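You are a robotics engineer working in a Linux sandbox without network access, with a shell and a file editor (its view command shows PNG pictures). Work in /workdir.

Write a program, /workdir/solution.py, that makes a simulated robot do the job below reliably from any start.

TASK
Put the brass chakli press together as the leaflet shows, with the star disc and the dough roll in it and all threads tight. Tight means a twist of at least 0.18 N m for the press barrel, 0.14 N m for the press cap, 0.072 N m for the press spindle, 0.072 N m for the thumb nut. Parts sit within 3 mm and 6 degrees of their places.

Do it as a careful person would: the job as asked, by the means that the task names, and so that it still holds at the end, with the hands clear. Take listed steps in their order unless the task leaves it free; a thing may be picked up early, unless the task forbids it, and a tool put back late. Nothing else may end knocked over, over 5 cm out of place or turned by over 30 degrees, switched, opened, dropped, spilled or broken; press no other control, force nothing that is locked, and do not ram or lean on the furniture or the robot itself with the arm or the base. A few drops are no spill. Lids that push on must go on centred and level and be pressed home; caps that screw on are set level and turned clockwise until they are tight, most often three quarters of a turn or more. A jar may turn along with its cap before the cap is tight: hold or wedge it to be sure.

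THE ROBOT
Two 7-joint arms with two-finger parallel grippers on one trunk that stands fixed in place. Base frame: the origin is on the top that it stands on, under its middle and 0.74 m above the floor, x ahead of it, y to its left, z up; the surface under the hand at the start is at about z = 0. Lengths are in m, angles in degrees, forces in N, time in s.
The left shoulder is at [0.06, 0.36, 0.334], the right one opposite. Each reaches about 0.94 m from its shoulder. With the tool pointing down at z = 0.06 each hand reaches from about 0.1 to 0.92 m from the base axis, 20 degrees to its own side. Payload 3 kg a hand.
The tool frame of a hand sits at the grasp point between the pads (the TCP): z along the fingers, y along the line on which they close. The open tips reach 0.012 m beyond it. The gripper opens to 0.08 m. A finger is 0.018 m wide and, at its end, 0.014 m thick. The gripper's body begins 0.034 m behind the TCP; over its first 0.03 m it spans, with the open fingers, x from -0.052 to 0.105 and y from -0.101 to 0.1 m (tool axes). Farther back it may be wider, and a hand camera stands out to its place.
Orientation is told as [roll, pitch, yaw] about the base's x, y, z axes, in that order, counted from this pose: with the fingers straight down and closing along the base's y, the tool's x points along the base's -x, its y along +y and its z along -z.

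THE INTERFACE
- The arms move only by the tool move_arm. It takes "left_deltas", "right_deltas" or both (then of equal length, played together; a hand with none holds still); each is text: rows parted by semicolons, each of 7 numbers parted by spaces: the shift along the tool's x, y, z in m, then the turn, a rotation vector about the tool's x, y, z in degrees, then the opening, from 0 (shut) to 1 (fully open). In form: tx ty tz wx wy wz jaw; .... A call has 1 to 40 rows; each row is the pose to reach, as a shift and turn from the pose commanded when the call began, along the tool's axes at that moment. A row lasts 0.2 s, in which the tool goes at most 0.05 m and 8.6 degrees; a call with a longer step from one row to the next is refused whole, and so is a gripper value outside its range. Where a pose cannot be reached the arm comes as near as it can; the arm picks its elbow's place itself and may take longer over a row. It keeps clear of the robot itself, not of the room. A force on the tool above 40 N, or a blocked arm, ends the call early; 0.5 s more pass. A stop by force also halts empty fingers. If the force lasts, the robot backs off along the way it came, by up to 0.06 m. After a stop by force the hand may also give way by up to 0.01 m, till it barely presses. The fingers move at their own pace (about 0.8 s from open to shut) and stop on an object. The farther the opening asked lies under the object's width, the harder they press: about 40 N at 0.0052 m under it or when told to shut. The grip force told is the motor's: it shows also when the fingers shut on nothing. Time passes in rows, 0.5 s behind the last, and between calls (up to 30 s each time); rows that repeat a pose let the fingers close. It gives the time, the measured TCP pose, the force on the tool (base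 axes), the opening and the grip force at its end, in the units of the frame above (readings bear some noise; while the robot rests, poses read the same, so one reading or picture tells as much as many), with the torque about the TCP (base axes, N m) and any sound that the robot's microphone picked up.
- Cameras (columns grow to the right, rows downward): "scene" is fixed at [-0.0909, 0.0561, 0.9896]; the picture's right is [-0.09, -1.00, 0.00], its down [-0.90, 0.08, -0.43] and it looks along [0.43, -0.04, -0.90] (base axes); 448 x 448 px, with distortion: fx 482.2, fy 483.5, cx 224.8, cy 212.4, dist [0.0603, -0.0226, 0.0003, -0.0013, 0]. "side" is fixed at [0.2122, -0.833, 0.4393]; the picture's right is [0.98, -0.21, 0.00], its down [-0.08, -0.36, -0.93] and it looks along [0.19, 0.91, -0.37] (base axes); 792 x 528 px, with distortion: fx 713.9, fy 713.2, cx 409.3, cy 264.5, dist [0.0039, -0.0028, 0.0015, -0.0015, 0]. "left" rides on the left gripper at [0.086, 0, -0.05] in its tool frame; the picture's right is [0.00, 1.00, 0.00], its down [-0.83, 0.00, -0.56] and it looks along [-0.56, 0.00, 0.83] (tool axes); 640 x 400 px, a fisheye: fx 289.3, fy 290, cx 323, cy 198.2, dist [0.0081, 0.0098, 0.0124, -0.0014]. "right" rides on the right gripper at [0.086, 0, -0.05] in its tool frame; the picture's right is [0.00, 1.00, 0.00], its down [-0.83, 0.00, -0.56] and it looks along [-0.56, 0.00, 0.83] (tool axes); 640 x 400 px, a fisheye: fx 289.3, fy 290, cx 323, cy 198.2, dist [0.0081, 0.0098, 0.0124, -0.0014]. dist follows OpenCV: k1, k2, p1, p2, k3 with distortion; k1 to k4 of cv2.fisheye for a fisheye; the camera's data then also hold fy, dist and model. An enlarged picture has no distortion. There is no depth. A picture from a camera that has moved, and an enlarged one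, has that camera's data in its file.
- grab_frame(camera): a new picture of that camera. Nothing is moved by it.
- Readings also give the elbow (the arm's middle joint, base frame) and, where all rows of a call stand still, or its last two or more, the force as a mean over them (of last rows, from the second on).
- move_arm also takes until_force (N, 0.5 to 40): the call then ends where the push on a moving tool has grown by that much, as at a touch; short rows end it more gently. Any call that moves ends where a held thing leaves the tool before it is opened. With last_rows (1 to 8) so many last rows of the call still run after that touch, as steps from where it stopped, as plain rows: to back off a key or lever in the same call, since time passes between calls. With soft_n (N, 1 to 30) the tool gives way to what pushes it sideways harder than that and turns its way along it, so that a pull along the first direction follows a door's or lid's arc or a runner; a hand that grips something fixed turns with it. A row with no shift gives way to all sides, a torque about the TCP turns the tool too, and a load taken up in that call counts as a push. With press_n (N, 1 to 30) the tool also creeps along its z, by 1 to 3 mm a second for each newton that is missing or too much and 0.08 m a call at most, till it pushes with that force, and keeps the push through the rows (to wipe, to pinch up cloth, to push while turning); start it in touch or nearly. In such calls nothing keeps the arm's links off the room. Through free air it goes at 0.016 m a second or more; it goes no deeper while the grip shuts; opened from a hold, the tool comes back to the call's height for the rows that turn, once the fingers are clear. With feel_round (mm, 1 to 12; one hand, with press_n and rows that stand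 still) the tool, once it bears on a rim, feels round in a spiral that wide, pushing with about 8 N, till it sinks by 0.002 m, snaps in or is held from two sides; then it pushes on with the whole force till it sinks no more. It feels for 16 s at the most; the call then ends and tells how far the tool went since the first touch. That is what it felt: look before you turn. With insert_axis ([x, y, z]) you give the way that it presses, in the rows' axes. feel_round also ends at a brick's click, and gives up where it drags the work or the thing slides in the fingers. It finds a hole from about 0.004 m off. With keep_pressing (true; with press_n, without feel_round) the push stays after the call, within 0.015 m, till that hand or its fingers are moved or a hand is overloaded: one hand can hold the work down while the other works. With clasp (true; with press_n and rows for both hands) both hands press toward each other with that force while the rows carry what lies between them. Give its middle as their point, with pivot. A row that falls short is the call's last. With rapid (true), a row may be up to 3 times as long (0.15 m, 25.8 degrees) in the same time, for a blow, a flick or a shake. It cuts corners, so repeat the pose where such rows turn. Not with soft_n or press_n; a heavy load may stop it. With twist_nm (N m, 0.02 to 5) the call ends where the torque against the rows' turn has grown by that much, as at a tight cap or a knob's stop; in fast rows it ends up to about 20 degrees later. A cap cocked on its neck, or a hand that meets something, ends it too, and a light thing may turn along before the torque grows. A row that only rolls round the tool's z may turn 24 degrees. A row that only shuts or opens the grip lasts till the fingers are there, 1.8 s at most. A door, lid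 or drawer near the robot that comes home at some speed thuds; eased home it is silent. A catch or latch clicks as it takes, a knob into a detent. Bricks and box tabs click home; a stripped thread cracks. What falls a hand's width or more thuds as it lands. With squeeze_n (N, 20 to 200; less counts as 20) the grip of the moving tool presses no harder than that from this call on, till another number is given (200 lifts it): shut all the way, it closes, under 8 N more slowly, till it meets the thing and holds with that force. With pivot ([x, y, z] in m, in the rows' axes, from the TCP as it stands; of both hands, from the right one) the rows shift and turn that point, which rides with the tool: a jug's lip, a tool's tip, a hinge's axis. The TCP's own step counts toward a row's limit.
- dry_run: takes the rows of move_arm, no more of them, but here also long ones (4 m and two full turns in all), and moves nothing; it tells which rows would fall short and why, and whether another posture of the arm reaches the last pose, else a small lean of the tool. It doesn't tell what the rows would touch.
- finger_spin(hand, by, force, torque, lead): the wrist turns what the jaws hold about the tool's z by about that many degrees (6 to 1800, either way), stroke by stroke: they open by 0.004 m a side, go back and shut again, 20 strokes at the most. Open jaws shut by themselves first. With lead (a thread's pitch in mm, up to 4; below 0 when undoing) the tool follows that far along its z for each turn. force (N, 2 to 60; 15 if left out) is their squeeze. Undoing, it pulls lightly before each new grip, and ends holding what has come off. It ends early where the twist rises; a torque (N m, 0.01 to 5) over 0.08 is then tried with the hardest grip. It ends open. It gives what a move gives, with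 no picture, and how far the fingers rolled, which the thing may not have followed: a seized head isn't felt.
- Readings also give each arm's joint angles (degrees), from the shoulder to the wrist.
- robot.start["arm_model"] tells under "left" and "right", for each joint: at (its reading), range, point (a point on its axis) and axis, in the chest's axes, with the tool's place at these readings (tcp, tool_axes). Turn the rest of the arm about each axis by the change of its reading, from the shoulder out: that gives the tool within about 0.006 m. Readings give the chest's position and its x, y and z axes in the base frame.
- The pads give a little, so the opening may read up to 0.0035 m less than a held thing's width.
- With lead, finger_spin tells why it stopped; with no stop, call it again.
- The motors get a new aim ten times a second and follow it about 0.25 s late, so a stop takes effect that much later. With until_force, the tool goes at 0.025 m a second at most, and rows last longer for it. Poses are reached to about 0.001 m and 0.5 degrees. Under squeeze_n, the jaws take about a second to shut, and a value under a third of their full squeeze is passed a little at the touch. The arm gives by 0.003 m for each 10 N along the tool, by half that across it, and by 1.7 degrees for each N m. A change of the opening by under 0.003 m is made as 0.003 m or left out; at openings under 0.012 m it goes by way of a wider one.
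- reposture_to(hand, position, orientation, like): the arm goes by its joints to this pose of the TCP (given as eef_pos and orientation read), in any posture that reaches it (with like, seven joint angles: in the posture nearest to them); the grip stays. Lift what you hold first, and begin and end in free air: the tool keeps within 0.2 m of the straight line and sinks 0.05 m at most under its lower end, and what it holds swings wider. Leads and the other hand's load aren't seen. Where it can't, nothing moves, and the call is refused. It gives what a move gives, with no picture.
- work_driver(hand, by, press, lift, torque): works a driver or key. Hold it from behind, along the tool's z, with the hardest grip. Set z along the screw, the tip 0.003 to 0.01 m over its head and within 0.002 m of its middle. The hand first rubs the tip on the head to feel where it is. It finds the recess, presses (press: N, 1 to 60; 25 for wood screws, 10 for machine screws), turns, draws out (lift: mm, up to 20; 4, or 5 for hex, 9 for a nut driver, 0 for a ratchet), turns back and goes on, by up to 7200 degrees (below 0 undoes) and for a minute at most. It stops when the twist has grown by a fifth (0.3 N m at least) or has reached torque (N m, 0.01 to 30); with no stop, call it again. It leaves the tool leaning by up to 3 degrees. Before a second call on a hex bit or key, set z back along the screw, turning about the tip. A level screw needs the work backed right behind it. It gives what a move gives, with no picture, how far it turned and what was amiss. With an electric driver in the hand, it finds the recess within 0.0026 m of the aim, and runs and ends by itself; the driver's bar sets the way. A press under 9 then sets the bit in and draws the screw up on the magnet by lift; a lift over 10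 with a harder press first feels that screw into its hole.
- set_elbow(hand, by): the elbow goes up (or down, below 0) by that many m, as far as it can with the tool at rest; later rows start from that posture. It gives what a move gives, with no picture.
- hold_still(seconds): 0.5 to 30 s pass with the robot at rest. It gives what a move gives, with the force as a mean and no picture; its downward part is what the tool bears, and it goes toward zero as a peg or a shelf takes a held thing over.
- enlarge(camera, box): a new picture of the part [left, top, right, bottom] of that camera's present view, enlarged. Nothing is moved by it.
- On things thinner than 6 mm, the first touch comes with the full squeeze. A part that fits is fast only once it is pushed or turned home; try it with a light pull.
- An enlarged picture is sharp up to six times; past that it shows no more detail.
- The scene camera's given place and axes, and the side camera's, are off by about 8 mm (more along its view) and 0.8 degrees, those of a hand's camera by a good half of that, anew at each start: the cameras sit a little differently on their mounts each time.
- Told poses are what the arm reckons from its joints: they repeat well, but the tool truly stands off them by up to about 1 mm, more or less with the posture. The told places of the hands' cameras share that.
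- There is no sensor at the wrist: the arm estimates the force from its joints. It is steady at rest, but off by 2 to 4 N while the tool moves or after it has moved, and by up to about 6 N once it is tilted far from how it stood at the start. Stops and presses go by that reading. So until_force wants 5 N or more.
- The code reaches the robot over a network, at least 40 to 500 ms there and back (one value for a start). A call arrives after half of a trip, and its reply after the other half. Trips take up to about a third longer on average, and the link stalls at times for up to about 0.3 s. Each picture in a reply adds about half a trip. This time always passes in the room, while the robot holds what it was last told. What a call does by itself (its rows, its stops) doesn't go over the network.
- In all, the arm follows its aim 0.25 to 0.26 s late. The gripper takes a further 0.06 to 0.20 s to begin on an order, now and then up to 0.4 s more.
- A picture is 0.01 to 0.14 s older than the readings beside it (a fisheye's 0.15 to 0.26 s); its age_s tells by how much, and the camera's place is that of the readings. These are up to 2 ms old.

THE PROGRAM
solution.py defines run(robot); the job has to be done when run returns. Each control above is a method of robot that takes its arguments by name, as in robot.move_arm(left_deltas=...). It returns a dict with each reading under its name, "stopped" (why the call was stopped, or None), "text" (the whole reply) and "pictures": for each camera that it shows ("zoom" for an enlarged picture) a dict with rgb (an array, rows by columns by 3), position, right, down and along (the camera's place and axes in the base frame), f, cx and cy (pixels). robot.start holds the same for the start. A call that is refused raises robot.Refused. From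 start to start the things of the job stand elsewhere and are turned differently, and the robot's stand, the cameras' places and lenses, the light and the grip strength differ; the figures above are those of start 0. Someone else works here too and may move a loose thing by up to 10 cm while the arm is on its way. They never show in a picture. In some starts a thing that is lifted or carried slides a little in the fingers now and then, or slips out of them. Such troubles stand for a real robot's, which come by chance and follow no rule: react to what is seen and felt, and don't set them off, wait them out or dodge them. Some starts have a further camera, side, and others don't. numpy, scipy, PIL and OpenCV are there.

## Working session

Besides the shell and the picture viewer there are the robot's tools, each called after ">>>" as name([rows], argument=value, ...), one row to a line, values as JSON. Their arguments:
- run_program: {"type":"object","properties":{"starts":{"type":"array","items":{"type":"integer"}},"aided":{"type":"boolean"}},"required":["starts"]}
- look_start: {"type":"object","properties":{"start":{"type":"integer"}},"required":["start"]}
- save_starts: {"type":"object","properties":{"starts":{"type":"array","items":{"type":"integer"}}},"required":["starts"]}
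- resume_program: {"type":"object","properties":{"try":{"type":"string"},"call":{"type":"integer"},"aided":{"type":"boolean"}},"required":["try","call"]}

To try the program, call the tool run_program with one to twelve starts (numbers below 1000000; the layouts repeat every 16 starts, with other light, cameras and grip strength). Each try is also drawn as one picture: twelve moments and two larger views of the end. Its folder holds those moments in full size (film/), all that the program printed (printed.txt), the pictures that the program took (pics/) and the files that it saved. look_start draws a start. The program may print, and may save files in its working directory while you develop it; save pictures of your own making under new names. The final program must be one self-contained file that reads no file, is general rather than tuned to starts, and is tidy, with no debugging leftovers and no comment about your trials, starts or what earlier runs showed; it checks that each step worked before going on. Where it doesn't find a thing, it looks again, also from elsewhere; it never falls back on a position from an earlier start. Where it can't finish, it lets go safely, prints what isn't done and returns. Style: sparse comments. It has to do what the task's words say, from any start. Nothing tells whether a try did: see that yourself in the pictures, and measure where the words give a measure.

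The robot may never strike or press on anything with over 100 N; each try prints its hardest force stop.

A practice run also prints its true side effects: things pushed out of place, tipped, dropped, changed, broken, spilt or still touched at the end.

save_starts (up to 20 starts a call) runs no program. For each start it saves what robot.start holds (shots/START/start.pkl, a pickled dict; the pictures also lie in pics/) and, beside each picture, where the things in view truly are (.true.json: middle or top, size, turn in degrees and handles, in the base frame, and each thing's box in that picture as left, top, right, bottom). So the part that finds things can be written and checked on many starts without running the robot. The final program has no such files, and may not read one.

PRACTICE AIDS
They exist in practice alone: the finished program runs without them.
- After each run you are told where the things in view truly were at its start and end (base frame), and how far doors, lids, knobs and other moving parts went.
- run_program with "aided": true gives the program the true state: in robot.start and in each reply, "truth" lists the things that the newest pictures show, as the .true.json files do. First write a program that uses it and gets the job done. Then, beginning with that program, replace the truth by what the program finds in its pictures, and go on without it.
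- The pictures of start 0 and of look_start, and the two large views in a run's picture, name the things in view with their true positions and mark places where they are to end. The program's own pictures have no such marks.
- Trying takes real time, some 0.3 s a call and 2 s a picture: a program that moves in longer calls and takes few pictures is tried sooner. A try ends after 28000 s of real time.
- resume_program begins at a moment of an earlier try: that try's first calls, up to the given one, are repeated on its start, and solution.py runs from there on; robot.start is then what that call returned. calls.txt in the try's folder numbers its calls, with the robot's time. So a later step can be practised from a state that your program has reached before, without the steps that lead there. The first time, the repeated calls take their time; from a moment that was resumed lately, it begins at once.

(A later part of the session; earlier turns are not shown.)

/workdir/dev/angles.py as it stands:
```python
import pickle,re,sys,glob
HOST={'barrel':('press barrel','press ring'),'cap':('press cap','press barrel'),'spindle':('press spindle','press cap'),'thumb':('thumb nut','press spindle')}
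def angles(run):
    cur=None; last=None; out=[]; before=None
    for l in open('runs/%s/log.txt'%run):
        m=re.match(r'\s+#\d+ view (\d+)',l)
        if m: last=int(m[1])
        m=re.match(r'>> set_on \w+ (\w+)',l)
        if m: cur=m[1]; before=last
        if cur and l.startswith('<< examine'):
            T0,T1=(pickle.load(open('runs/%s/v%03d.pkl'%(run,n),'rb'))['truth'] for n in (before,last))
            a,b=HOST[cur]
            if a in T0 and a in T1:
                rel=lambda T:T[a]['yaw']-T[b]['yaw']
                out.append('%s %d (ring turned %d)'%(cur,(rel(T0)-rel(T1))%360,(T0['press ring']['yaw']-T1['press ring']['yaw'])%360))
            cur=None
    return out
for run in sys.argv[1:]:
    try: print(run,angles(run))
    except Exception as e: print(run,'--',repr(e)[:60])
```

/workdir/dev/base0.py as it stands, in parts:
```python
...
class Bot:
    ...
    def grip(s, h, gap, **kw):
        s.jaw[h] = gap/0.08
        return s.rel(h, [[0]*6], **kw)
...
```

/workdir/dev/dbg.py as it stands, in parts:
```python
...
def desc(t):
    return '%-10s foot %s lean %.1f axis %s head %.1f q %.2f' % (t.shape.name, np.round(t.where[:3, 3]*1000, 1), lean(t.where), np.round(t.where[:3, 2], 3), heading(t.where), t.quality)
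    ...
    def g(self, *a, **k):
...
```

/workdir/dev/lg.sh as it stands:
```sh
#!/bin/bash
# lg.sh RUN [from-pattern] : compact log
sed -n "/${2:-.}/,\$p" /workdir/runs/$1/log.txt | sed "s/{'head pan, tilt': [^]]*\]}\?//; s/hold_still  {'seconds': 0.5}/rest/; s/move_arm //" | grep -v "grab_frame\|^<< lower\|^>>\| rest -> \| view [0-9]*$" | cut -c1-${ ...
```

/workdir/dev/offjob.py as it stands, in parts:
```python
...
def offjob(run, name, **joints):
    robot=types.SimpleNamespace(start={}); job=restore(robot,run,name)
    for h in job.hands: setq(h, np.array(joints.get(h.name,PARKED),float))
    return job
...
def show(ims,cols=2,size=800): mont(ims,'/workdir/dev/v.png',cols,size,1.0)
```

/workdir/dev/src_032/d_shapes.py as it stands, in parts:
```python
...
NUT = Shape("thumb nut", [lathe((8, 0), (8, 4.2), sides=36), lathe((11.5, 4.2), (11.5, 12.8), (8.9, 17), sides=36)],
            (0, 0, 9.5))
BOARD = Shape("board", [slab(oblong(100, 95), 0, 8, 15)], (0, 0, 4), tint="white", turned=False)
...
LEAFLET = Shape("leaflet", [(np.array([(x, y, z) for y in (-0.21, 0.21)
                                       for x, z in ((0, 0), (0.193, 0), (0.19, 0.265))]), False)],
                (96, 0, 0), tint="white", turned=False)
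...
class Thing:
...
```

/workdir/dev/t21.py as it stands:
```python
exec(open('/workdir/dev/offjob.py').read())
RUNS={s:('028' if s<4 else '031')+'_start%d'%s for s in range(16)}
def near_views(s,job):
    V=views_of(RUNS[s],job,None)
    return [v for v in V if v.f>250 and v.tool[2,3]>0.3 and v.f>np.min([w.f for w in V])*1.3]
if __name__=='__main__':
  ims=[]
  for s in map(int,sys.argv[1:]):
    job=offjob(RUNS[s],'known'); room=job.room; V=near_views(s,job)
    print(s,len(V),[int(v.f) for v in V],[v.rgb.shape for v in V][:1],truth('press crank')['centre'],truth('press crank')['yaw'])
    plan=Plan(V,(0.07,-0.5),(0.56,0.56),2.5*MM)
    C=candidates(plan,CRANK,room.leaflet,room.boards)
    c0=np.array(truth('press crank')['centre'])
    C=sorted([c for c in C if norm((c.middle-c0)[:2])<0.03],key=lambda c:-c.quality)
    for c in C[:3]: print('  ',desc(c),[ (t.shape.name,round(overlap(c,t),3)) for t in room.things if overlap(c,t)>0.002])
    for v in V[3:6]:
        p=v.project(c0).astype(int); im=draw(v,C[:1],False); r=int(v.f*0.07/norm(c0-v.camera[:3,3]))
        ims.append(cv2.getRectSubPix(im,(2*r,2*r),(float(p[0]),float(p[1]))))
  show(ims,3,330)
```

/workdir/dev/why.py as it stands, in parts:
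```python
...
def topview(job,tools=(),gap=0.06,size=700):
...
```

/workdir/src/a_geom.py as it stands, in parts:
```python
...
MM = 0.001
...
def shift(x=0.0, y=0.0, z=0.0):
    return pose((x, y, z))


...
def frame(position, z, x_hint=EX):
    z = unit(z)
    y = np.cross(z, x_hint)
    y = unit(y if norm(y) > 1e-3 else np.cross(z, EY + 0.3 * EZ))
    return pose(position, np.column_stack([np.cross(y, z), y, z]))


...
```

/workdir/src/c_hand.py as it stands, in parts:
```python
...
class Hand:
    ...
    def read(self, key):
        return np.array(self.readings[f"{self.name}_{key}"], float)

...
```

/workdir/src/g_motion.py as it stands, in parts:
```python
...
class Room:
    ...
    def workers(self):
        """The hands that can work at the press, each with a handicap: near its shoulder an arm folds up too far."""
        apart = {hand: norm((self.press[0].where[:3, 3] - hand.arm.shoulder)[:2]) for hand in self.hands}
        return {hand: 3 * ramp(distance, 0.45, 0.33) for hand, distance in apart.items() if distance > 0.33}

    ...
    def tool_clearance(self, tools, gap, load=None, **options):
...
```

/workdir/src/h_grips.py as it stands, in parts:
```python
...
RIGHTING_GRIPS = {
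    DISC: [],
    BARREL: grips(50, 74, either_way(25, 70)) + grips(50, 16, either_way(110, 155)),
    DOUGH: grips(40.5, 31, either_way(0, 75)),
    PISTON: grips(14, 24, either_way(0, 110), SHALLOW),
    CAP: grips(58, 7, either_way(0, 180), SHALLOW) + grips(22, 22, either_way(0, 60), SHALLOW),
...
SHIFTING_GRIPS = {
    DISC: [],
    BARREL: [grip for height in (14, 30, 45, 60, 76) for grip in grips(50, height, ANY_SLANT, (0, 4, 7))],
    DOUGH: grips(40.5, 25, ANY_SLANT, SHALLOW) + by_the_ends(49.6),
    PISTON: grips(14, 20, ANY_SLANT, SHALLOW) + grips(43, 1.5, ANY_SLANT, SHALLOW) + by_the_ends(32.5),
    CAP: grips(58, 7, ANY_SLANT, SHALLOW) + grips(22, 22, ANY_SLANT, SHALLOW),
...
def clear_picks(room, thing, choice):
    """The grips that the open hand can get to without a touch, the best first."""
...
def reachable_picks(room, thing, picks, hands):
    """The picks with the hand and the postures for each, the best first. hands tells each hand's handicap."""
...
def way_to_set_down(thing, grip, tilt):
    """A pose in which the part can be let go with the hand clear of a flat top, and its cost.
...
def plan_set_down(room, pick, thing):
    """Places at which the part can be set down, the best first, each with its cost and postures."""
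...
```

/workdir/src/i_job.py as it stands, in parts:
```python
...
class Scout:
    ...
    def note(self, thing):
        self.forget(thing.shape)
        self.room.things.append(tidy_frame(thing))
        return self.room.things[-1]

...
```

```bash
cd /workdir && grep -n "press_n\|truth" runs/026_start12/log.txt | tail -42 | sed -E "s/q\[[^]]*\]//; s/'size'[^]]*\]//" | cut -c1-230 | tail -32;  grep -n "press_n\|truth" runs/027_start12/log.txt | tail -30 | sed -E "s/q\[[^]]*\]//" | cut -c1-230
```

```text
38:   #570 move_arm 9 rows to 0 0 0 0 0 20 0 {'press_n': 5, 'soft_n': 2} -> l t832.0 p[0.2847, 0.029, 0.1952] o[0.0, -0.2, -7.7] F[-1.4, 1.4, 5.3] Tz0.04 gap0.0185 g45   
39:   #571 move_arm 9 rows to 0 0 0 0 0 20 0 {'press_n': 5, 'soft_n': 2} -> l t834.4 p[0.2849, 0.0294, 0.1948] o[-0.2, -0.3, -27.4] F[-1.5, 0.6, 2.4] Tz0.11 gap0.0185 g45   
40:   #572 move_arm 9 rows to 0 0 0 0 0 20 0 {'press_n': 5, 'soft_n': 2} -> l t836.8 p[0.2847, 0.0296, 0.1902] o[0.4, -0.3, -47.5] F[-0.8, 1.1, -1.2] Tz-0.02 gap0.0185 g45   
41:   #573 move_arm 11 rows to 0 0 0 0 0 -1 0 {'press_n': 9, 'soft_n': 2} -> l t839.6 p[0.2852, 0.0285, 0.1831] o[0.7, -0.4, -46.6] F[-0.2, 2.7, 9.4] Tz0.13 gap0.0185 g45   
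42:   #574 move_arm 11 rows to 0 0 0 0 0 -1 0 {'press_n': 9, 'soft_n': 2} -> l t842.5 p[0.2847, 0.0288, 0.183] o[1.0, -0.6, -45.7] F[0.2, 2.3, 9.6] Tz0.15 gap0.0185 g44   
152:   #622 move_arm 32 rows to 0.0012 0.0002 -0 -0 -0.21 -120 0 {'press_n': 6, 'soft_n': 2} -> l t918.7 p[0.284, 0.0295, 0.2035] o[-0.3, 0.8, 132.3] F[0.7, 0.9, 6.2] Tz-0.04 gap0.0213 g45   
162:   #630 move_arm 18 rows to 0 0 0 -0 -0 -120 0 {'press_n': 6, 'soft_n': 2} -> l t931.2 p[0.2846, 0.0287, 0.2018] o[0.0, 0.8, 130.4] F[1.5, 0.6, 6.6] Tz-0.07 gap0.0216 g45   
171:   #638 move_arm 18 rows to 0 0 0 -0 -0 -120 0 {'press_n': 6, 'soft_n': 2} -> l t943.9 p[0.2847, 0.0295, 0.2014] o[-0.1, -0.2, 133.8] F[1.8, -0.7, 4.0] Tz0.15 gap0.0220 g45   
180:   #646 move_arm 18 rows to 0 0 0 -0 -0 -120 0 {'press_n': 6, 'soft_n': 2} -> l t956.9 p[0.2842, 0.0288, 0.2014] o[0.0, 0.1, 136.3] F[1.8, 0.0, 6.3] Tz-0.01 gap0.0213 g45   
189:   #654 move_arm 18 rows to 0 0 0 -0 -0 -120 0 {'press_n': 6, 'soft_n': 2} -> l t969.6 p[0.2847, 0.0287, 0.1995] o[0.0, 0.1, 136.2] F[1.5, -0.1, 6.3] Tz0.14 gap0.0218 g44   
198:   #662 move_arm 18 rows to 0 0 0 -0 -0 -120 0 {'press_n': 6, 'soft_n': 2} -> l t982.4 p[0.2846, 0.0289, 0.2001] o[0.0, 0.2, 137.8] F[-1.2, -1.3, 6.2] Tz-0.09 gap0.0218 g45   
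207:   #670 move_arm 18 rows to 0 0 0 -0 -0 -120 0 {'press_n': 6, 'soft_n': 2} -> l t995.0 p[0.2848, 0.0289, 0.1989] o[0.0, -0.2, 138.8] F[-1.2, 0.5, 6.5] Tz-0.07 gap0.0213 g45   
216:   #678 move_arm 18 rows to 0 0 0 -0 -0 -120 0 {'press_n': 6, 'soft_n': 2} -> l t1007.5 p[0.2852, 0.0285, 0.1978] o[0.1, 0.0, 139.7] F[0.1, 0.1, 5.1] Tz0.07 gap0.0220 g45   
225:   #686 move_arm 18 rows to 0 0 0 -0 -0 -120 0 {'press_n': 6, 'soft_n': 2} -> l t1020.2 p[0.285, 0.0286, 0.199] o[0.1, -0.3, 139.8] F[-0.6, -1.7, 4.0] Tz-0.07 gap0.0220 g45   
5:   #694 move_arm 14 rows to 0 0 0 -0 -0 -120 0 {'press_n': 6, 'soft_n': 2} -> l t1032.3 p[0.2842, 0.0283, 0.196] o[0.0, -0.2, 139.9] F[-0.4, 0.2, 5.8] Tz0.06 gap0.0216 g45   
14:   #701 move_arm 4 rows to 0 0 0 0 0 30 0 {'press_n': 22, 'soft_n': 2} -> l t1041.3 p[0.2854, 0.0272, 0.1956] o[0.1, -0.5, -9.4] F[1.4, 0.0, 16.8] Tz-0.20 gap0.0216 g45   
17:   #703 move_arm 4 rows to 0 0 0 0 0 30 0 {'press_n': 22, 'soft_n': 2} -> l t1042.9 p[0.2852, 0.0271, 0.1949] o[-0.1, -0.7, -39.2] F[0.6, -1.8, 18.5] Tz-0.17 gap0.0216 g45   
20:   #705 move_arm 4 rows to 0 0 0 0 0 30 0 {'press_n': 22, 'soft_n': 2} -> l t1044.8 p[0.2854, 0.0266, 0.1945] o[0.0, -0.5, -69.4] F[-0.5, -2.8, 22.0] Tz-0.19 gap0.0213 g46   
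23:   #707 move_arm 4 rows to 0 0 0 0 0 30 0 {'press_n': 22, 'soft_n': 2} -> l t1046.5 p[0.2852, 0.0268, 0.1945] o[-0.1, 0.1, -99.2] F[-2.2, 1.9, 24.7] Tz-0.12 gap0.0213 g45   
26:   #709 move_arm 4 rows to 0 0 0 0 0 30 0 {'press_n': 22, 'soft_n': 2} -> l t1048.2 p[0.2852, 0.0277, 0.1945] o[-0.1, -0.1, -128.8] F[-2.1, 1.0, 20.5] Tz-0.27 gap0.0213 g45   
29:   #711 move_arm 4 rows to 0 0 0 0 0 30 0 {'press_n': 22, 'soft_n': 2} -> l t1050.0 p[0.285, 0.0276, 0.1945] o[0.0, 0.0, -158.7] F[1.1, -0.3, 21.5] Tz-0.15 gap0.0213 g45   
39:   #718 move_arm 5 rows to 0 0 0 0 0 48 0 {'press_n': 30, 'soft_n': 2} -> l t1058.8 p[0.2867, 0.0263, 0.1948] o[0.3, -0.6, -24.7] F[0.7, -2.1, 26.9] Tz-0.15 gap0.0213 g45   
42:   #720 move_arm 5 rows to 0 0 0 0 0 48 0 {'press_n': 30, 'soft_n': 2} -> l t1060.8 p[0.2866, 0.025, 0.1945] o[0.3, -0.5, -72.6] F[-2.7, -1.1, 33.0] Tz-0.26 gap0.0216 g45   
45:   #722 move_arm 5 rows to 0 0 0 0 0 48 0 {'press_n': 30, 'soft_n': 2} -> l t1062.8 p[0.2861, 0.0257, 0.1945] o[0.0, -0.1, -120.3] F[-2.0, -2.2, 30.1] Tz-0.34 gap0.0216 g46   
48:   #724 move_arm 5 rows to 0 0 0 0 0 48 0 {'press_n': 30, 'soft_n': 2} -> l t1065.1 p[0.2867, 0.0257, 0.1945] o[-0.1, -0.1, -167.9] F[-0.7, 2.2, 31.0] Tz-0.31 gap0.0213 g45   
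```

```bash
cd /workdir && sed -n '146,232p' runs/026_start12/log.txt | grep -v "move_arm\|view\|^>>\|^<<" | cut -c1-260 | tail -14; grep -v "move_arm\|view\|^>>\|^<<" runs/027_start12/log.txt | cut -c1-260 | head -20
```

```text
   #661 hold_still  {'seconds': 0.5} -> l t978.2 p[0.2846, 0.029, 0.2007] o[0.1, 0.4, 17.7] F[1.2, -0.1, -1.3] Tz0.07 gap0.0218 g45 q[29, -14, 28, 154, 11, 39, 65]  
   #663 grab_frame  {'camera': 'scene'} -> l t982.4 p[0.2846, 0.0289, 0.2001] o[0.0, 0.2, 137.8] F[-1.2, -1.3, 6.2] Tz-0.09 gap0.0218 g45 q[57, -13, -1, 155, 0, 38, -166]  
  TRUE nut [285, 29] yaw 86 tilt 0 z [185, 202] | crank [305, 7] yaw -47 tilt 4 z [166, 214] | ring [284, 29] yaw 80 tilt 0 z [0, 14] rel [133, -127]
   #669 hold_still  {'seconds': 0.5} -> l t990.8 p[0.2845, 0.0291, 0.1999] o[0.0, 0.1, 18.7] F[0.2, -2.1, -1.1] Tz0.11 gap0.0213 g45 q[26, -14, 31, 155, 12, 38, 66]  
   #671 grab_frame  {'camera': 'scene'} -> l t995.0 p[0.2848, 0.0289, 0.1989] o[0.0, -0.2, 138.8] F[-1.2, 0.5, 6.5] Tz-0.07 gap0.0213 g45 q[55, -12, 1, 155, 0, 38, -166]  
  TRUE nut [285, 29] yaw -153 tilt 0 z [184, 201] | crank [305, 7] yaw -47 tilt 4 z [166, 214] | ring [285, 29] yaw 80 tilt 0 z [0, 14] rel [-106, -127]
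   #677 hold_still  {'seconds': 0.5} -> l t1003.3 p[0.2839, 0.0287, 0.1985] o[0.3, 0.3, 19.5] F[-2.3, -0.6, 1.1] Tz0.01 gap0.0220 g45 q[25, -14, 33, 154, 12, 39, 66]  
   #679 grab_frame  {'camera': 'scene'} -> l t1007.5 p[0.2852, 0.0285, 0.1978] o[0.1, 0.0, 139.7] F[0.1, 0.1, 5.1] Tz0.07 gap0.0220 g45 q[54, -12, 2, 155, 1, 37, -165]  
  TRUE nut [284, 29] yaw -32 tilt 0 z [183, 201] | crank [305, 7] yaw -47 tilt 2 z [168, 214] | ring [285, 29] yaw 80 tilt 0 z [0, 14] rel [15, -127]
   #685 hold_still  {'seconds': 0.5} -> l t1016.0 p[0.2841, 0.0286, 0.1998] o[-0.3, -0.1, 19.7] F[-0.2, 1.0, 0.7] Tz-0.08 gap0.0220 g45 q[24, -15, 34, 155, 13, 38, 66]  
   #687 grab_frame  {'camera': 'scene'} -> l t1020.2 p[0.285, 0.0286, 0.199] o[0.1, -0.3, 139.8] F[-0.6, -1.7, 4.0] Tz-0.07 gap0.0220 g45 q[53, -12, 3, 155, 1, 38, -165]  
  TRUE nut [284, 28] yaw 88 tilt 0 z [183, 200] | crank [304, 7] yaw -48 tilt 0 z [170, 213] | ring [285, 28] yaw 79 tilt 0 z [0, 14] rel [136, -127]
   #690 hold_still  {'seconds': 0.5} -> l t1023.8 p[0.2842, 0.0281, 0.1998] o[0.0, -0.3, 139.8] F[-0.8, 0.1, -0.5] Tz0.06 gap0.0339 g0 q[53, -12, 3, 154, 1, 38, -165]  
CHECKPOINT nut_seated call 690 t 1023.8
   #695 grab_frame  {'camera': 'scene'} -> l t1032.3 p[0.2842, 0.0283, 0.196] o[0.0, -0.2, 139.9] F[-0.4, 0.2, 5.8] Tz0.06 gap0.0216 g45 q[51, -12, 5, 155, 2, 37, -165]  
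  TRUE nut [283, 29] yaw -146 tilt 0 z [183, 200] | crank [279, 57] yaw 98 tilt 0 z [170, 213] | spindle [283, 29] yaw -81 tilt 0 z [88, 190] | cap [283, 29] yaw -3 tilt 0 z [85, 112] | barrel [283, 29] yaw -50 tilt 0 z [5, 95] | ring [283, 29] yaw -133 tilt 0
   #702 grab_frame  {'camera': 'scene'} -> l t1041.3 p[0.2854, 0.0272, 0.1956] o[0.1, -0.5, -9.4] F[1.4, 0.0, 16.8] Tz-0.20 gap0.0216 g45 q[26, -14, 32, 155, 11, 37, 38]  
  TRUE nut [285, 27] yaw -171 tilt 0 z [183, 200] | crank [293, 55] yaw 74 tilt 0 z [170, 213] | spindle [285, 27] yaw -105 tilt 0 z [88, 190] | cap [285, 27] yaw -28 tilt 0 z [85, 112] | barrel [285, 27] yaw -74 tilt 0 z [5, 95] | ring [285, 27] yaw -158 tilt
   #704 grab_frame  {'camera': 'scene'} -> l t1042.9 p[0.2852, 0.0271, 0.1949] o[-0.1, -0.7, -39.2] F[0.6, -1.8, 18.5] Tz-0.17 gap0.0216 g45 q[30, -13, 28, 155, 10, 36, 10]  
  TRUE nut [285, 27] yaw 161 tilt 0 z [183, 200] | crank [304, 49] yaw 48 tilt 0 z [170, 213] | spindle [285, 27] yaw -130 tilt 0 z [88, 190] | cap [285, 27] yaw -53 tilt 0 z [85, 112] | barrel [285, 27] yaw -99 tilt 0 z [5, 95] | ring [285, 27] yaw 178 tilt 0
   #706 grab_frame  {'camera': 'scene'} -> l t1044.8 p[0.2854, 0.0266, 0.1945] o[0.0, -0.5, -69.4] F[-0.5, -2.8, 22.0] Tz-0.19 gap0.0213 g46 q[33, -12, 24, 155, 9, 36, -20]  
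  TRUE nut [285, 27] yaw 132 tilt 0 z [183, 200] | crank [312, 37] yaw 21 tilt 0 z [170, 213] | spindle [285, 27] yaw -157 tilt 0 z [88, 190] | cap [285, 26] yaw -79 tilt 0 z [85, 112] | barrel [285, 26] yaw -126 tilt 0 z [5, 95] | ring [285, 26] yaw 151 tilt 
   #708 grab_frame  {'camera': 'scene'} -> l t1046.5 p[0.2852, 0.0268, 0.1945] o[-0.1, 0.1, -99.2] F[-2.2, 1.9, 24.7] Tz-0.12 gap0.0213 g45 q[36, -12, 20, 154, 7, 37, -48]  
  TRUE nut [285, 27] yaw 102 tilt 0 z [183, 200] | crank [314, 24] yaw -7 tilt 0 z [170, 213] | spindle [285, 27] yaw 175 tilt 0 z [88, 190] | cap [285, 27] yaw -107 tilt 0 z [85, 112] | barrel [285, 27] yaw -154 tilt 0 z [5, 95] | ring [285, 27] yaw 124 tilt 
   #710 grab_frame  {'camera': 'scene'} -> l t1048.2 p[0.2852, 0.0277, 0.1945] o[-0.1, -0.1, -128.8] F[-2.1, 1.0, 20.5] Tz-0.27 gap0.0213 g45 q[40, -12, 17, 155, 6, 37, -77]  
  TRUE nut [285, 28] yaw 73 tilt 0 z [183, 200] | crank [309, 11] yaw -35 tilt 0 z [170, 213] | spindle [285, 28] yaw 147 tilt 0 z [88, 190] | cap [285, 28] yaw -136 tilt 0 z [85, 112] | barrel [285, 28] yaw 177 tilt 0 z [5, 95] | ring [285, 28] yaw 96 tilt 0 
   #712 grab_frame  {'camera': 'scene'} -> l t1050.0 p[0.285, 0.0276, 0.1945] o[0.0, 0.0, -158.7] F[1.1, -0.3, 21.5] Tz-0.15 gap0.0213 g45 q[43, -12, 14, 155, 5, 37, -106]  
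  TRUE nut [285, 27] yaw 43 tilt 0 z [183, 200] | crank [298, 1] yaw -65 tilt 0 z [170, 213] | spindle [286, 27] yaw 118 tilt 0 z [88, 190] | cap [286, 27] yaw -165 tilt 0 z [85, 112] | barrel [286, 27] yaw 148 tilt 0 z [5, 95] | ring [286, 27] yaw 68 tilt 0 z
   #719 grab_frame  {'camera': 'scene'} -> l t1058.8 p[0.2867, 0.0263, 0.1948] o[0.3, -0.6, -24.7] F[0.7, -2.1, 26.9] Tz-0.15 gap0.0213 g45 q[26, -13, 31, 154, 10, 37, 24]  
  TRUE nut [287, 25] yaw -3 tilt 0 z [183, 200] | crank [277, -2] yaw -110 tilt 0 z [170, 213] | spindle [287, 25] yaw 72 tilt 0 z [88, 190] | cap [287, 25] yaw 149 tilt 0 z [85, 112] | barrel [287, 25] yaw 102 tilt 0 z [5, 95] | ring [287, 25] yaw 22 tilt 0 z
   #721 grab_frame  {'camera': 'scene'} -> l t1060.8 p[0.2866, 0.025, 0.1945] o[0.3, -0.5, -72.6] F[-2.7, -1.1, 33.0] Tz-0.26 gap0.0216 g45 q[32, -12, 25, 155, 9, 36, -23]  
  TRUE nut [287, 24] yaw -50 tilt 0 z [183, 200] | crank [260, 12] yaw -157 tilt 0 z [170, 213] | spindle [287, 24] yaw 25 tilt 0 z [88, 190] | cap [287, 24] yaw 103 tilt 0 z [85, 112] | barrel [287, 24] yaw 56 tilt 0 z [5, 95] | ring [287, 24] yaw -24 tilt 0 
   #723 grab_frame  {'camera': 'scene'} -> l t1062.8 p[0.2861, 0.0257, 0.1945] o[0.0, -0.1, -120.3] F[-2.0, -2.2, 30.1] Tz-0.34 gap0.0216 g46 q[37, -12, 19, 154, 6, 37, -69]  
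  TRUE nut [286, 24] yaw -98 tilt 0 z [183, 200] | crank [259, 36] yaw 156 tilt 0 z [170, 213] | spindle [286, 24] yaw -22 tilt 0 z [88, 190] | cap [286, 24] yaw 56 tilt 0 z [85, 112] | barrel [286, 24] yaw 9 tilt 0 z [5, 95] | ring [286, 24] yaw -70 tilt 0 z 
```

```bash
cd /workdir
dev/lg.sh 036_start4 "CHECKPOINT crank" 190 | grep -v "reposture_to\|rows to" | head -50; cat dev/why.py; cat dev/offjob.py
```

```text
CHECKPOINT crank call 567 t 854.1
TRUTH ring [282, 26] t0 z[0, 14] | star disc [281, 27] t0 z[3, 5] | dough roll [281, 27] t0 z[5, 55] | piston [281, 26] t0 z[55, 88] | crank [294, -1] t4 z[166, 214] | barrel [282, 26] t0 z[
<< likely_hand 0.0s 
<< inspect 1.2s thumb nut  foot [394.4 -56.4  10.9] lean 87.9 axis [-0.022  0.999  0.037] head -88.7 q 0.97
<< plan_pick TROUBLE the thumb nut cannot be taken where it lies
<< fetch TROUBLE the thumb nut cannot be taken where it lies
<< put_on TROUBLE the thumb nut cannot be taken where it lies
TRUTH ring [282, 26] t0 z[0, 14] | star disc [281, 27] t0 z[3, 5] | dough roll [281, 27] t0 z[5, 55] | piston [281, 26] t0 z[55, 88] | crank [294, -1] t4 z[166, 214] | barrel [282, 26] t0 z[
<< back_off 0.0s 
<< survey 0.3s 
<< survey 0.3s 
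<< locate_press 2.7s press      foot [282.   26.   -0.2] lean 0.0 axis [-0.  0.  1.] head -65.0 q 0.79
<< search_press 3.1s 
<< take_stock 2.3s spare disc foot [364.9 175.1  22.1] lean 0.9 axis [ 0.016 -0.001  1.   ] head 0.0 q 1.00
      spare disc foot [364.8 315.2  22.3] lean 2.0 axis [0.01  0.034 0.999] head -0.0 q 1.00
      thumb nut  foot [395.5 -56.7  11.3] lean 90.9 axis [-0.022  1.    -0.015] head 91.2 q 0.89
<< recover 5.9s 
<< likely_hand 0.0s 
<< inspect 1.2s thumb nut  foot [394.5 -56.7  11. ] lean 89.5 axis [-0.035  0.999  0.009] head -88.0 q 1.00
<< plan_pick TROUBLE the thumb nut cannot be taken where it lies
<< fetch TROUBLE the thumb nut cannot be taken where it lies
<< put_on TROUBLE the thumb nut cannot be taken where it lies
TRUTH ring [282, 26] t0 z[0, 14] | star disc [281, 27] t0 z[3, 5] | dough roll [281, 27] t0 z[5, 55] | piston [281, 26] t0 z[55, 88] | crank [294, -1] t4 z[166, 214] | barrel [282, 26] t0 z[
<< back_off 0.0s 
<< survey 0.3s 
<< survey 0.3s 
<< locate_press 3.0s press      foot [282.1  26.   -0.3] lean 0.0 axis [-0.  0.  1.] head -65.2 q 0.74
<< search_press 3.4s 
<< take_stock 2.3s spare disc foot [365.1 175.1  22.4] lean 0.8 axis [0.014 0.001 1.   ] head -0.0 q 1.00
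      spare disc foot [365.  315.3  22.4] lean 2.0 axis [0.008 0.034 0.999] head -0.0 q 1.00
      thumb nut  foot [395.3 -56.3  10.1] lean 90.5 axis [-0.036  0.999 -0.009] head 92.1 q 0.85
<< recover 6.2s 
<< likely_hand 0.0s 
<< inspect 1.2s thumb nut  foot [394.4 -56.6  10.8] lean 89.3 axis [-0.038  0.999  0.012] head -87.8 q 0.99
<< plan_pick TROUBLE the thumb nut cannot be taken where it lies
<< fetch TROUBLE the thumb nut cannot be taken where it lies
<< put_on TROUBLE the thumb nut cannot be taken where it lies
TRUTH ring [282, 26] t0 z[0, 14] | star disc [281, 27] t0 z[3, 5] | dough roll [281, 27] t0 z[5, 55] | piston [281, 26] t0 z[55, 88] | crank [294, -1] t4 z[166, 214] | barrel [282, 26] t0 z[
<< back_off 0.0s 
<< survey 0.2s 
<< survey 0.3s 
<< locate_press 2.7s press      foot [281.8  26.   -0.1] lean 0.0 axis [ 0. -0.  1.] head -66.4 q 0.74
<< search_press 3.1s 
<< take_stock 2.2s spare disc foot [364.8 175.   22.3] lean 0.7 axis [ 0.012 -0.002  1.   ] head 0.0 q 1.00
      spare disc foot [364.7 315.2  22.5] lean 1.8 axis [0.007 0.03  1.   ] head -0.0 q 0.99
      thumb nut  foot [394.7 -38.4  11.6] lean 99.7 axis [ 0.05  -0.984 -0.168] head -87.1 q 0.74
<< recover 5.8s 
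<< likely_hand 0.0s 
<< inspect 1.2s thumb nut  foot [394.7 -56.7  11. ] lean 89.3 axis [-0.034  0.999  0.012] head -88.0 q 1.00
<< plan_pick TROUBLE the thumb nut cannot be taken where it lies
exec(open('/workdir/dev/t21.py').read().split("if __name__")[0])
def stage(s,shape):
    job=offjob(RUNS[s],'known'); room=job.room
    for st in STEPS:
        if st.shape is shape: break
        job.forget(st.shape); room.press.append(Thing(st.shape,pose(job.axis(st.seat))))
    return job
def topview(job,tools=(),gap=0.06,size=700):
    room=job.room; im=np.full((size,size,3),60,np.uint8); k=size/1.0
    px=lambda P:np.int32(np.column_stack([(0.5-P[:,1])*k,(0.8-P[:,0])*k]))
    for t in [room.leaflet,*room.boards,*room.stands,*room.things,*room.press]:
        for p in t.shape.pieces: 
            h=cv2.convexHull(px(apply(t.where,p))); c=(200,200,200) if t.shape.tint=='white' else (0,190,230)
            cv2.fillConvexPoly(im,h,c); cv2.polylines(im,[h],True,(0,0,0))
    for b in room.solid: cv2.circle(im,tuple(px(b[None])[0].tolist()),int(b[3]*k),(120,120,120))
    for T in tools:
        for b in hand_balls(gap): cv2.circle(im,tuple(px(apply(T,b[None,:3]))[0].tolist()),int(b[3]*k),(0,0,255))
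    return im
if __name__=='__main__':
  ims=[]
  for a in sys.argv[1:]:
    s,name=a.split(':'); shape=[x for x in LOOSE if x.name.startswith(name)][0]; job=stage(int(s),shape); room=job.room; t=job.known(shape)
    for v in [t]+[tidy_frame(flipped(t))]*(shape in (BARREL,DOUGH)):
        picks=clear_picks(room,v,RIGHTING_GRIPS[shape]); ok=[p for p in picks if np.isfinite(way_to_set_down(shape,p.grip,0)[1])]
        r=reachable_picks(room,v,ok[:100],{h:0 for h in job.hands})
        print(a,desc(v),'clear',len(picks),'settable',len(ok),'reach',len(r),sorted({(p.grip.slant) for p in picks}))
    ims.append(topview(job))
  show(ims,3,450)
exec(open('/workdir/dev/off.py').read())
import os; os.chdir('/tmp')
exec(open('/workdir/dev/dbg.py').read().replace("def desc(t)","def desc_(t)"))
def offjob(run, name, **joints):
    robot=types.SimpleNamespace(start={}); job=restore(robot,run,name)
    for h in job.hands: setq(h, np.array(joints.get(h.name,PARKED),float))
    return job
def setq(h,q):
    T=h.arm.forward(q)[0]; h.readings.update({h.name+'_joint angles':q,h.name+'_eef_pos':T[:3,3],h.name+'_orientation':Rotation.from_matrix(T[:3,:3]@TOOL_DOWN).as_euler('xyz',degrees=True),h.name+'_finger_gap':h.opening})
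def views_of(run,job,nums):
    V,H=load(run,nums,hands={h.name:h for h in job.hands}); return V
def show(ims,cols=2,size=800): mont(ims,'/workdir/dev/v.png',cols,size,1.0)
```

```bash
cd /workdir && cat src/g_motion.py
```

```text
# ---------------------------------------------------------------- keeping clear

def hand_balls(gap):
    """The gripper as balls (x, y, z, radius) in the tool's frame; the pads come first."""
    half = gap / 2 / MM
    pads = [(x, side * (half + y), z, 3) for side in (-1, 1) for x in (-6, 0, 6) for y in (3, 11) for z in (9, 2, -5)]
    rest = [(x, side * (half + y), z, 7) for side in (-1, 1) for x in (-4, 4)
            for y, z in ((13, -13), (15, -21), (10, -29), (20, -29))]
    rest += [(x, y, -44, 10) for x in (-12, 12) for y in range(-91, 92, 14)]
    rest += [(x, y, z, 18) for y in range(-84, 85, 21) for z in (-55, -78, -100)
             for x in (np.interp(abs(y), (16, 84), (-34, -12)), np.interp(abs(y), (40, 84), (17, 11)))]
    rest += [(93, 0, -61, 25), (62, 0, -78, 12), (42, 0, -85, 12), (-40, 35, -135, 28), (-40, -35, -135, 28)]
    return np.array(pads + rest) * MM


PAD_BALLS = 36
POST = np.array([(0.02, 0, 0.04, 0.07), (0.035, 0, 0.09, 0.05)] + [(0, 0, z, 0.045) for z in np.arange(0.12, 0.9, 0.04)])


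def between(points, radii, balls):
    squares = np.sum(points ** 2, -1)[..., None] + np.sum(balls[:, :3] ** 2, -1) - 2 * points @ balls[:, :3].T
    return (np.sqrt(np.maximum(squares, 0)) - balls[:, 3]).min(axis=-1) - radii


class Room:
    """What is known to stand on the table, and the ways round it."""

    def __init__(self, hands):
        self.hands = hands
        self.leaflet = None
        self.boards, self.stands, self.things, self.press = [], [], [], []
        feet = [(*hand.arm.shoulder[:2], z, 0.104) for hand in hands for z in np.arange(0.0, 0.19, 0.03)]
        self.solid = np.vstack([POST, feet] + [hand.arm.column for hand in hands])
        self.barred = {hand: [] for hand in hands}
        self.setbacks, self.dice = 0, np.random.default_rng(0)

    def whim(self, size=None):
        """A chance cost, so that what has failed is not done again in just the same way."""
        return 0.5 * min(self.setbacks, 3) * self.dice.random(size)

    def workers(self):
        """The hands that can work at the press, each with a handicap: near its shoulder an arm folds up too far."""
        apart = {hand: norm((self.press[0].where[:3, 3] - hand.arm.shoulder)[:2]) for hand in self.hands}
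        return {hand: 3 * ramp(distance, 0.45, 0.33) for hand, distance in apart.items() if distance > 0.33}

    def clearance(self, points, radii, skip=(), floor=True, extra=None):
        """The least distance of each set of balls from the table, the robot's trunk and all things.

        An extra thing stands in for the known one of its shape.
        """
        radii = np.broadcast_to(radii, points.shape[:-1])
        room = np.minimum(points[..., 2] - radii if floor else np.inf, between(points, radii, self.solid))
        if self.leaflet is not None:
            unseen_corner = np.max([0.38 - points[..., 0], 0.55 - np.abs(points[..., 1]), points[..., 2] - 0.4], axis=0)
            behind_leaflet = self.leaflet.middle[0] + 0.09 - points[..., 0]
            room = np.minimum(room, np.minimum(unseen_corner, behind_leaflet) - radii)
        things = [t for t in self.things if extra is None or t.shape is not extra.shape]
        for thing in [self.leaflet, *self.boards, *self.stands, *things, extra, *self.press]:
            if thing is not None and thing.shape not in skip:
                near = norm(points - thing.middle) - radii < thing.shape.reach + 0.1
                room[near] = np.minimum(room[near], thing.distance(points[near]) - radii[near])
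        return room.min(axis=-1)

    def tool_clearance(self, tools, gap, load=None, **options):
        balls = hand_balls(gap)
        if load is not None:
            points = apply(load.where, load.shape.points[::9])
            balls = np.vstack([balls, np.column_stack([points, np.zeros(len(points))])])
        tools = np.asarray(tools)
        return np.concatenate([self.clearance(balls[:, :3] @ part[:, :3, :3].transpose(0, 2, 1) + part[:, None, :3, 3],
                                              balls[:, 3], **options) for part in np.array_split(tools, len(tools) // 200 + 1)])

    def arm_clearance(self, hand, postures, planning=False):
        """How far an arm stays from the room, itself and the other arm, which plans take as parked."""
        arm, other = hand.arm, hand.other
        idle = PARKED if planning else other.joints
        links, tools = arm.balls(postures), arm.forward(postures)
        balls = hand_balls(FULL_GAP)[PAD_BALLS::3]
        palm = balls[:, :3] @ tools[:, :3, :3].transpose(0, 2, 1) + tools[:, None, :3, 3]
        outer = arm.link_of > 3
        room = self.clearance(links[:, outer], arm.radii[outer])
        room = np.minimum(room, between(links, arm.radii, POST).min(axis=1))
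        neighbour = np.vstack([np.c_[other.arm.balls(idle)[0], other.arm.radii],
                               np.c_[apply(other.arm.forward(idle)[0], balls[:, :3]), balls[:, 3]]])
        for points, radii in ((links, arm.radii), (palm, balls[:, 3])):
            room = np.minimum(room, between(points, radii, neighbour).min(axis=1) - 0.012)
        inner = slice(0, 10)
        own = norm(palm[:, :, None] - links[:, None, inner]) - balls[:, 3, None] - arm.radii[inner]
        return np.minimum(room, own.min(axis=(1, 2)))

    def allowed(self, hand, postures):
        """Which postures are not among those that the arm has failed to get to."""
        return np.all(np.abs(postures[:, None] - np.reshape(self.barred[hand], (-1, 7))).max(axis=2) > 4, axis=1)

    def postures(self, hand, paths, near=None):
        """For each path of tool poses the easiest clear postures along it, and a cost (inf where there are none)."""
        paths = np.asarray(paths)
        q, cost = hand.arm.postures(paths[:, 0])
        kinds = cost.shape[1]
        q, cost = q.reshape(-1, 7), cost.ravel()
        if near is not None:
            cost = cost + norm((q - near) * (1, 1, 1, 1, 1, 1, 0.4)) / 150
        along = np.repeat(q[:, None], paths.shape[1], axis=1)
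        for k in range(paths.shape[1]):
            live = np.flatnonzero(np.isfinite(cost))
            if len(live) == 0:
                break
            if k:
                along[live, k], reached = hand.arm.solve(paths[live // kinds, k], along[live, k - 1], rounds=8)
                fine = reached & (hand.arm.margin(along[live, k]).min(axis=1) > 2.5)
                cost[live] += np.where(fine, np.maximum(0, hand.arm.strain(along[live, k]) - cost[live]), np.inf)
            room = self.arm_clearance(hand, along[live, k], planning=True)
            cost[live] += np.where((room > 0.004) & self.allowed(hand, along[live, k]), 1 - ramp(room, 0.004, 0.03), np.inf)
        best = cost.reshape(-1, kinds).argmin(axis=1) + kinds * np.arange(len(paths))
        return along[best], cost[best]

    def passable(self, hand, a, b, margin):
        count = int(np.abs(b - a).max() / 2.5) + 2
        postures = np.linspace(a, b, count)
        tools = hand.arm.forward(postures)
        places = tools[:, :3, 3]
        needed = np.minimum(margin + 0.1 * norm(places - places[0]), margin + 0.1 * norm(places - places[-1]))
        return bool(places[:, 2].min() > min(places[0, 2], places[-1, 2], 0.35) - 0.02
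                    and np.all(self.tool_clearance(tools, hand.opening, hand.load) >= np.minimum(needed, 0.025))
                    and np.all(self.arm_clearance(hand, postures) >= min(margin, 0.002)))

    def stops(self, hand, ends, scatter):
        """Clear postures that may lie on a way between two others: above and behind them, or at random round them."""
        arm, tools = hand.arm, hand.arm.forward(ends)
        if scatter:
            aside = [pose(offset) @ tool for tool in tools for offset in self.dice.normal((0, 0, 0.08), 0.08, (10, 3))]
            others = np.repeat(ends, 10, axis=0) + self.dice.normal(0, 20, (20, 7))
        else:
            aside = [shift(z=rise) @ tool @ shift(z=-back) for tool in tools
                     for rise, back in ((0.05, 0), (0.12, 0), (0.22, 0), (0, 0.08))]
            sides = (tools[:, 1, 3].mean(), *tools[:, 1, 3])
            found, cost = self.postures(hand, [[pointing_down((x, y, z), 0)] for x in (0.3, 0.42) for y in sides for z in (0.3, 0.42)])
            others = [PARKED] + [np.append(q[0, :6], ends[:, 6].mean()) for q in found[np.isfinite(cost)]]
        found, reached = arm.solve(np.array(aside), np.repeat(ends, len(aside) // 2, axis=0), 0.5, 20)
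        found = np.vstack([found[reached], others])
        return found[(self.tool_clearance(arm.forward(found), hand.opening, hand.load) > 0.012) & self.allowed(hand, found)
                     & (self.arm_clearance(hand, found) > 0.003) & (arm.margin(found).min(axis=1) > 3)]

    def route(self, hand, goal):
        """Postures that lead to the goal without a touch. A leg is checked only once it lies on the shortest way."""
        stops, clear, blocked = np.array([hand.joints, goal]), set(), []
        margin = min(0.008, self.tool_clearance(hand.arm.forward(stops), hand.opening, hand.load).min() - 0.002,
                     self.arm_clearance(hand, stops).min() - 0.002)
        for round_ in range(4):
            if round_:
                stops = np.vstack([stops, self.stops(hand, stops[:2], round_ > 1)])
            lengths = np.abs(stops[:, None] - stops).max(axis=2) + 25
            while len(blocked) < 600:
                for a, b in blocked:
                    lengths[a, b] = lengths[b, a] = np.inf
                after, way = dijkstra(lengths, indices=1, return_predecessors=True)[1], [0]
                while after[way[-1]] >= 0:
                    way.append(after[way[-1]])
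                if len(way) == 1:
                    break
                for leg in zip(way, way[1:]):
                    if leg not in clear and not self.passable(hand, *stops[list(leg)], margin):
                        blocked.append(leg)
                        break
                    clear.add(leg)
                else:
                    return stops[way[1:]]
        self.barred[hand].append(goal)
        raise Trouble(f"no clear way for the {hand.name} arm")

    def drive(self, hand, goal):
        if np.abs(goal - hand.joints).max() > (3.0 if goal is PARKED else 0.3):
            for posture in self.route(hand, goal):
                try:
                    hand.repose(posture)
                except Refusal:
                    self.barred[hand].append(posture)
                    raise

    def travel(self, hand, goal):
        self.drive(hand.other, PARKED)
        self.drive(hand, goal)

    def look(self, hand, points, margin):
        holders = [t for t in self.stands if t.shape is HOLDER]
        return hand.look(points, margin, [*self.things, *self.press, *holders])

    def circle(self, hand, tools, swing):
        """Two clear postures at the lowest of some tool poses, with the wrist rolled between them, or None."""
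        paths = np.array([[tool @ turn(EZ, roll) for roll in (0, swing / 2, swing)] for tool in tools])
        near = self.tool_clearance(paths.reshape(-1, 4, 4), hand.opening, hand.load)
        paths = paths[near.reshape(-1, 3).min(axis=1) > 0.012]
        if len(paths):
            postures, cost = self.postures(hand, paths, hand.joints)
            if np.isfinite(cost.min()):
                return postures[np.argmin(cost + 20 * paths[:, 0, 2, 3] + self.whim(len(cost))), [0, 2]]
        return None

    def vantage(self, hand, eyes, target):
        """The easiest clear posture in which the camera looks at the target from one of the given places."""
        tools = np.array([frame(eye, np.subtract(target, eye)) @ turn(EZ, roll) @ turn(EX, -10) @ inverse(LENS)
                          for eye in eyes for roll in range(0, 360, 30)])
        tools = tools[self.tool_clearance(tools, hand.opening, hand.load) > 0.02]
        if len(tools):
            found, cost = self.postures(hand, tools[:, None], hand.joints)
            cost = cost + (angle(tools[:, :3, 2], -EZ) / 45) ** 2
            if np.isfinite(cost.min()):
                return found[cost.argmin(), 0]
        raise Trouble(f"the {hand.name} camera cannot get to look there")
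```

```bash
cd /workdir && cat > dev/t40.py <<'E'
exec(open('/workdir/dev/why.py').read().split("if __name__=='__main__':\n  ims")[0])
job=offjob('036_start4','crank'); room=job.room
nut=job.note(Thing(NUT,frame(np.array([394.4,-56.4,10.9])*MM,(-0.022,0.999,0.037))))
for b in room.boards: print(desc(b))
print(desc(room.leaflet), room.workers())
for nm,ch,tilt in (('right',RIGHTING_GRIPS,0),('shift',SHIFTING_GRIPS,None)):
    picks=clear_picks(room,nut,ch[NUT]); ok=[p for p in picks if np.isfinite(way_to_set_down(nut,p.grip,tilt)[1])]
    r=reachable_picks(room,nut,ok[:100],{h:0 for h in job.hands})
    print(nm,'clear',len(picks),'settable',len(ok),'reach',len(r),sorted({(p.grip.slant) for p in picks}))
    for p in r[:3]:
        p.rest=way_to_set_down(nut,p.grip,tilt)[0]; print(p.hand.name,p.grip.slant,p.grip.around,len(plan_set_down(room,p,nut)))
# which obstacle
tools=np.array([nut.where@g.where for g in SHIFTING_GRIPS[NUT] if nut.where[2]@g.where[:,2]<-0.45 and abs(nut.where[2]@g.where[:,1])<0.55])
print(len(tools))
for nm,skip in (('all',[]),('noboard',[BOARD]),('nopress',[t.shape for t in room.press]),('noleaf',[LEAFLET])):
    d=np.min([room.tool_clearance(tools@shift(z=-b),0.031,extra=nut,skip=skip) for b in (0,.015,.03,.05)],axis=0); print(nm,(d>0.0012).sum(),d.max())
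show([topview(job)],1,700)
E
python3 dev/t40.py
```

```text
board      mid [304.3 245.3   3.7] lean 0.0 axis [-0.  0.  1.] head -90.0 q 0.86
board      mid [ 305.1 -185.1    3.8] lean 0.0 axis [-0. -0.  1.] head 90.1 q 0.67
leaflet    mid [549.9 -83.6   0.1] lean 0.0 axis [ 0. -0.  1.] head 5.8 q 0.54 {<__main__.Hand object at 0x7f58a99034d0>: np.float64(1.281622220016103), <__main__.Hand object at 0x7f58c2d6ca50>: np.float64(0.09236381278561884)}
right clear 0 settable 0 reach 0 []
shift clear 0 settable 0 reach 0 []
1080
all 0 -0.0001694013025758884
noboard 6 0.006734293793901038
nopress 0 0.0008223791276130701
noleaf 26 0.004188092676398437
```

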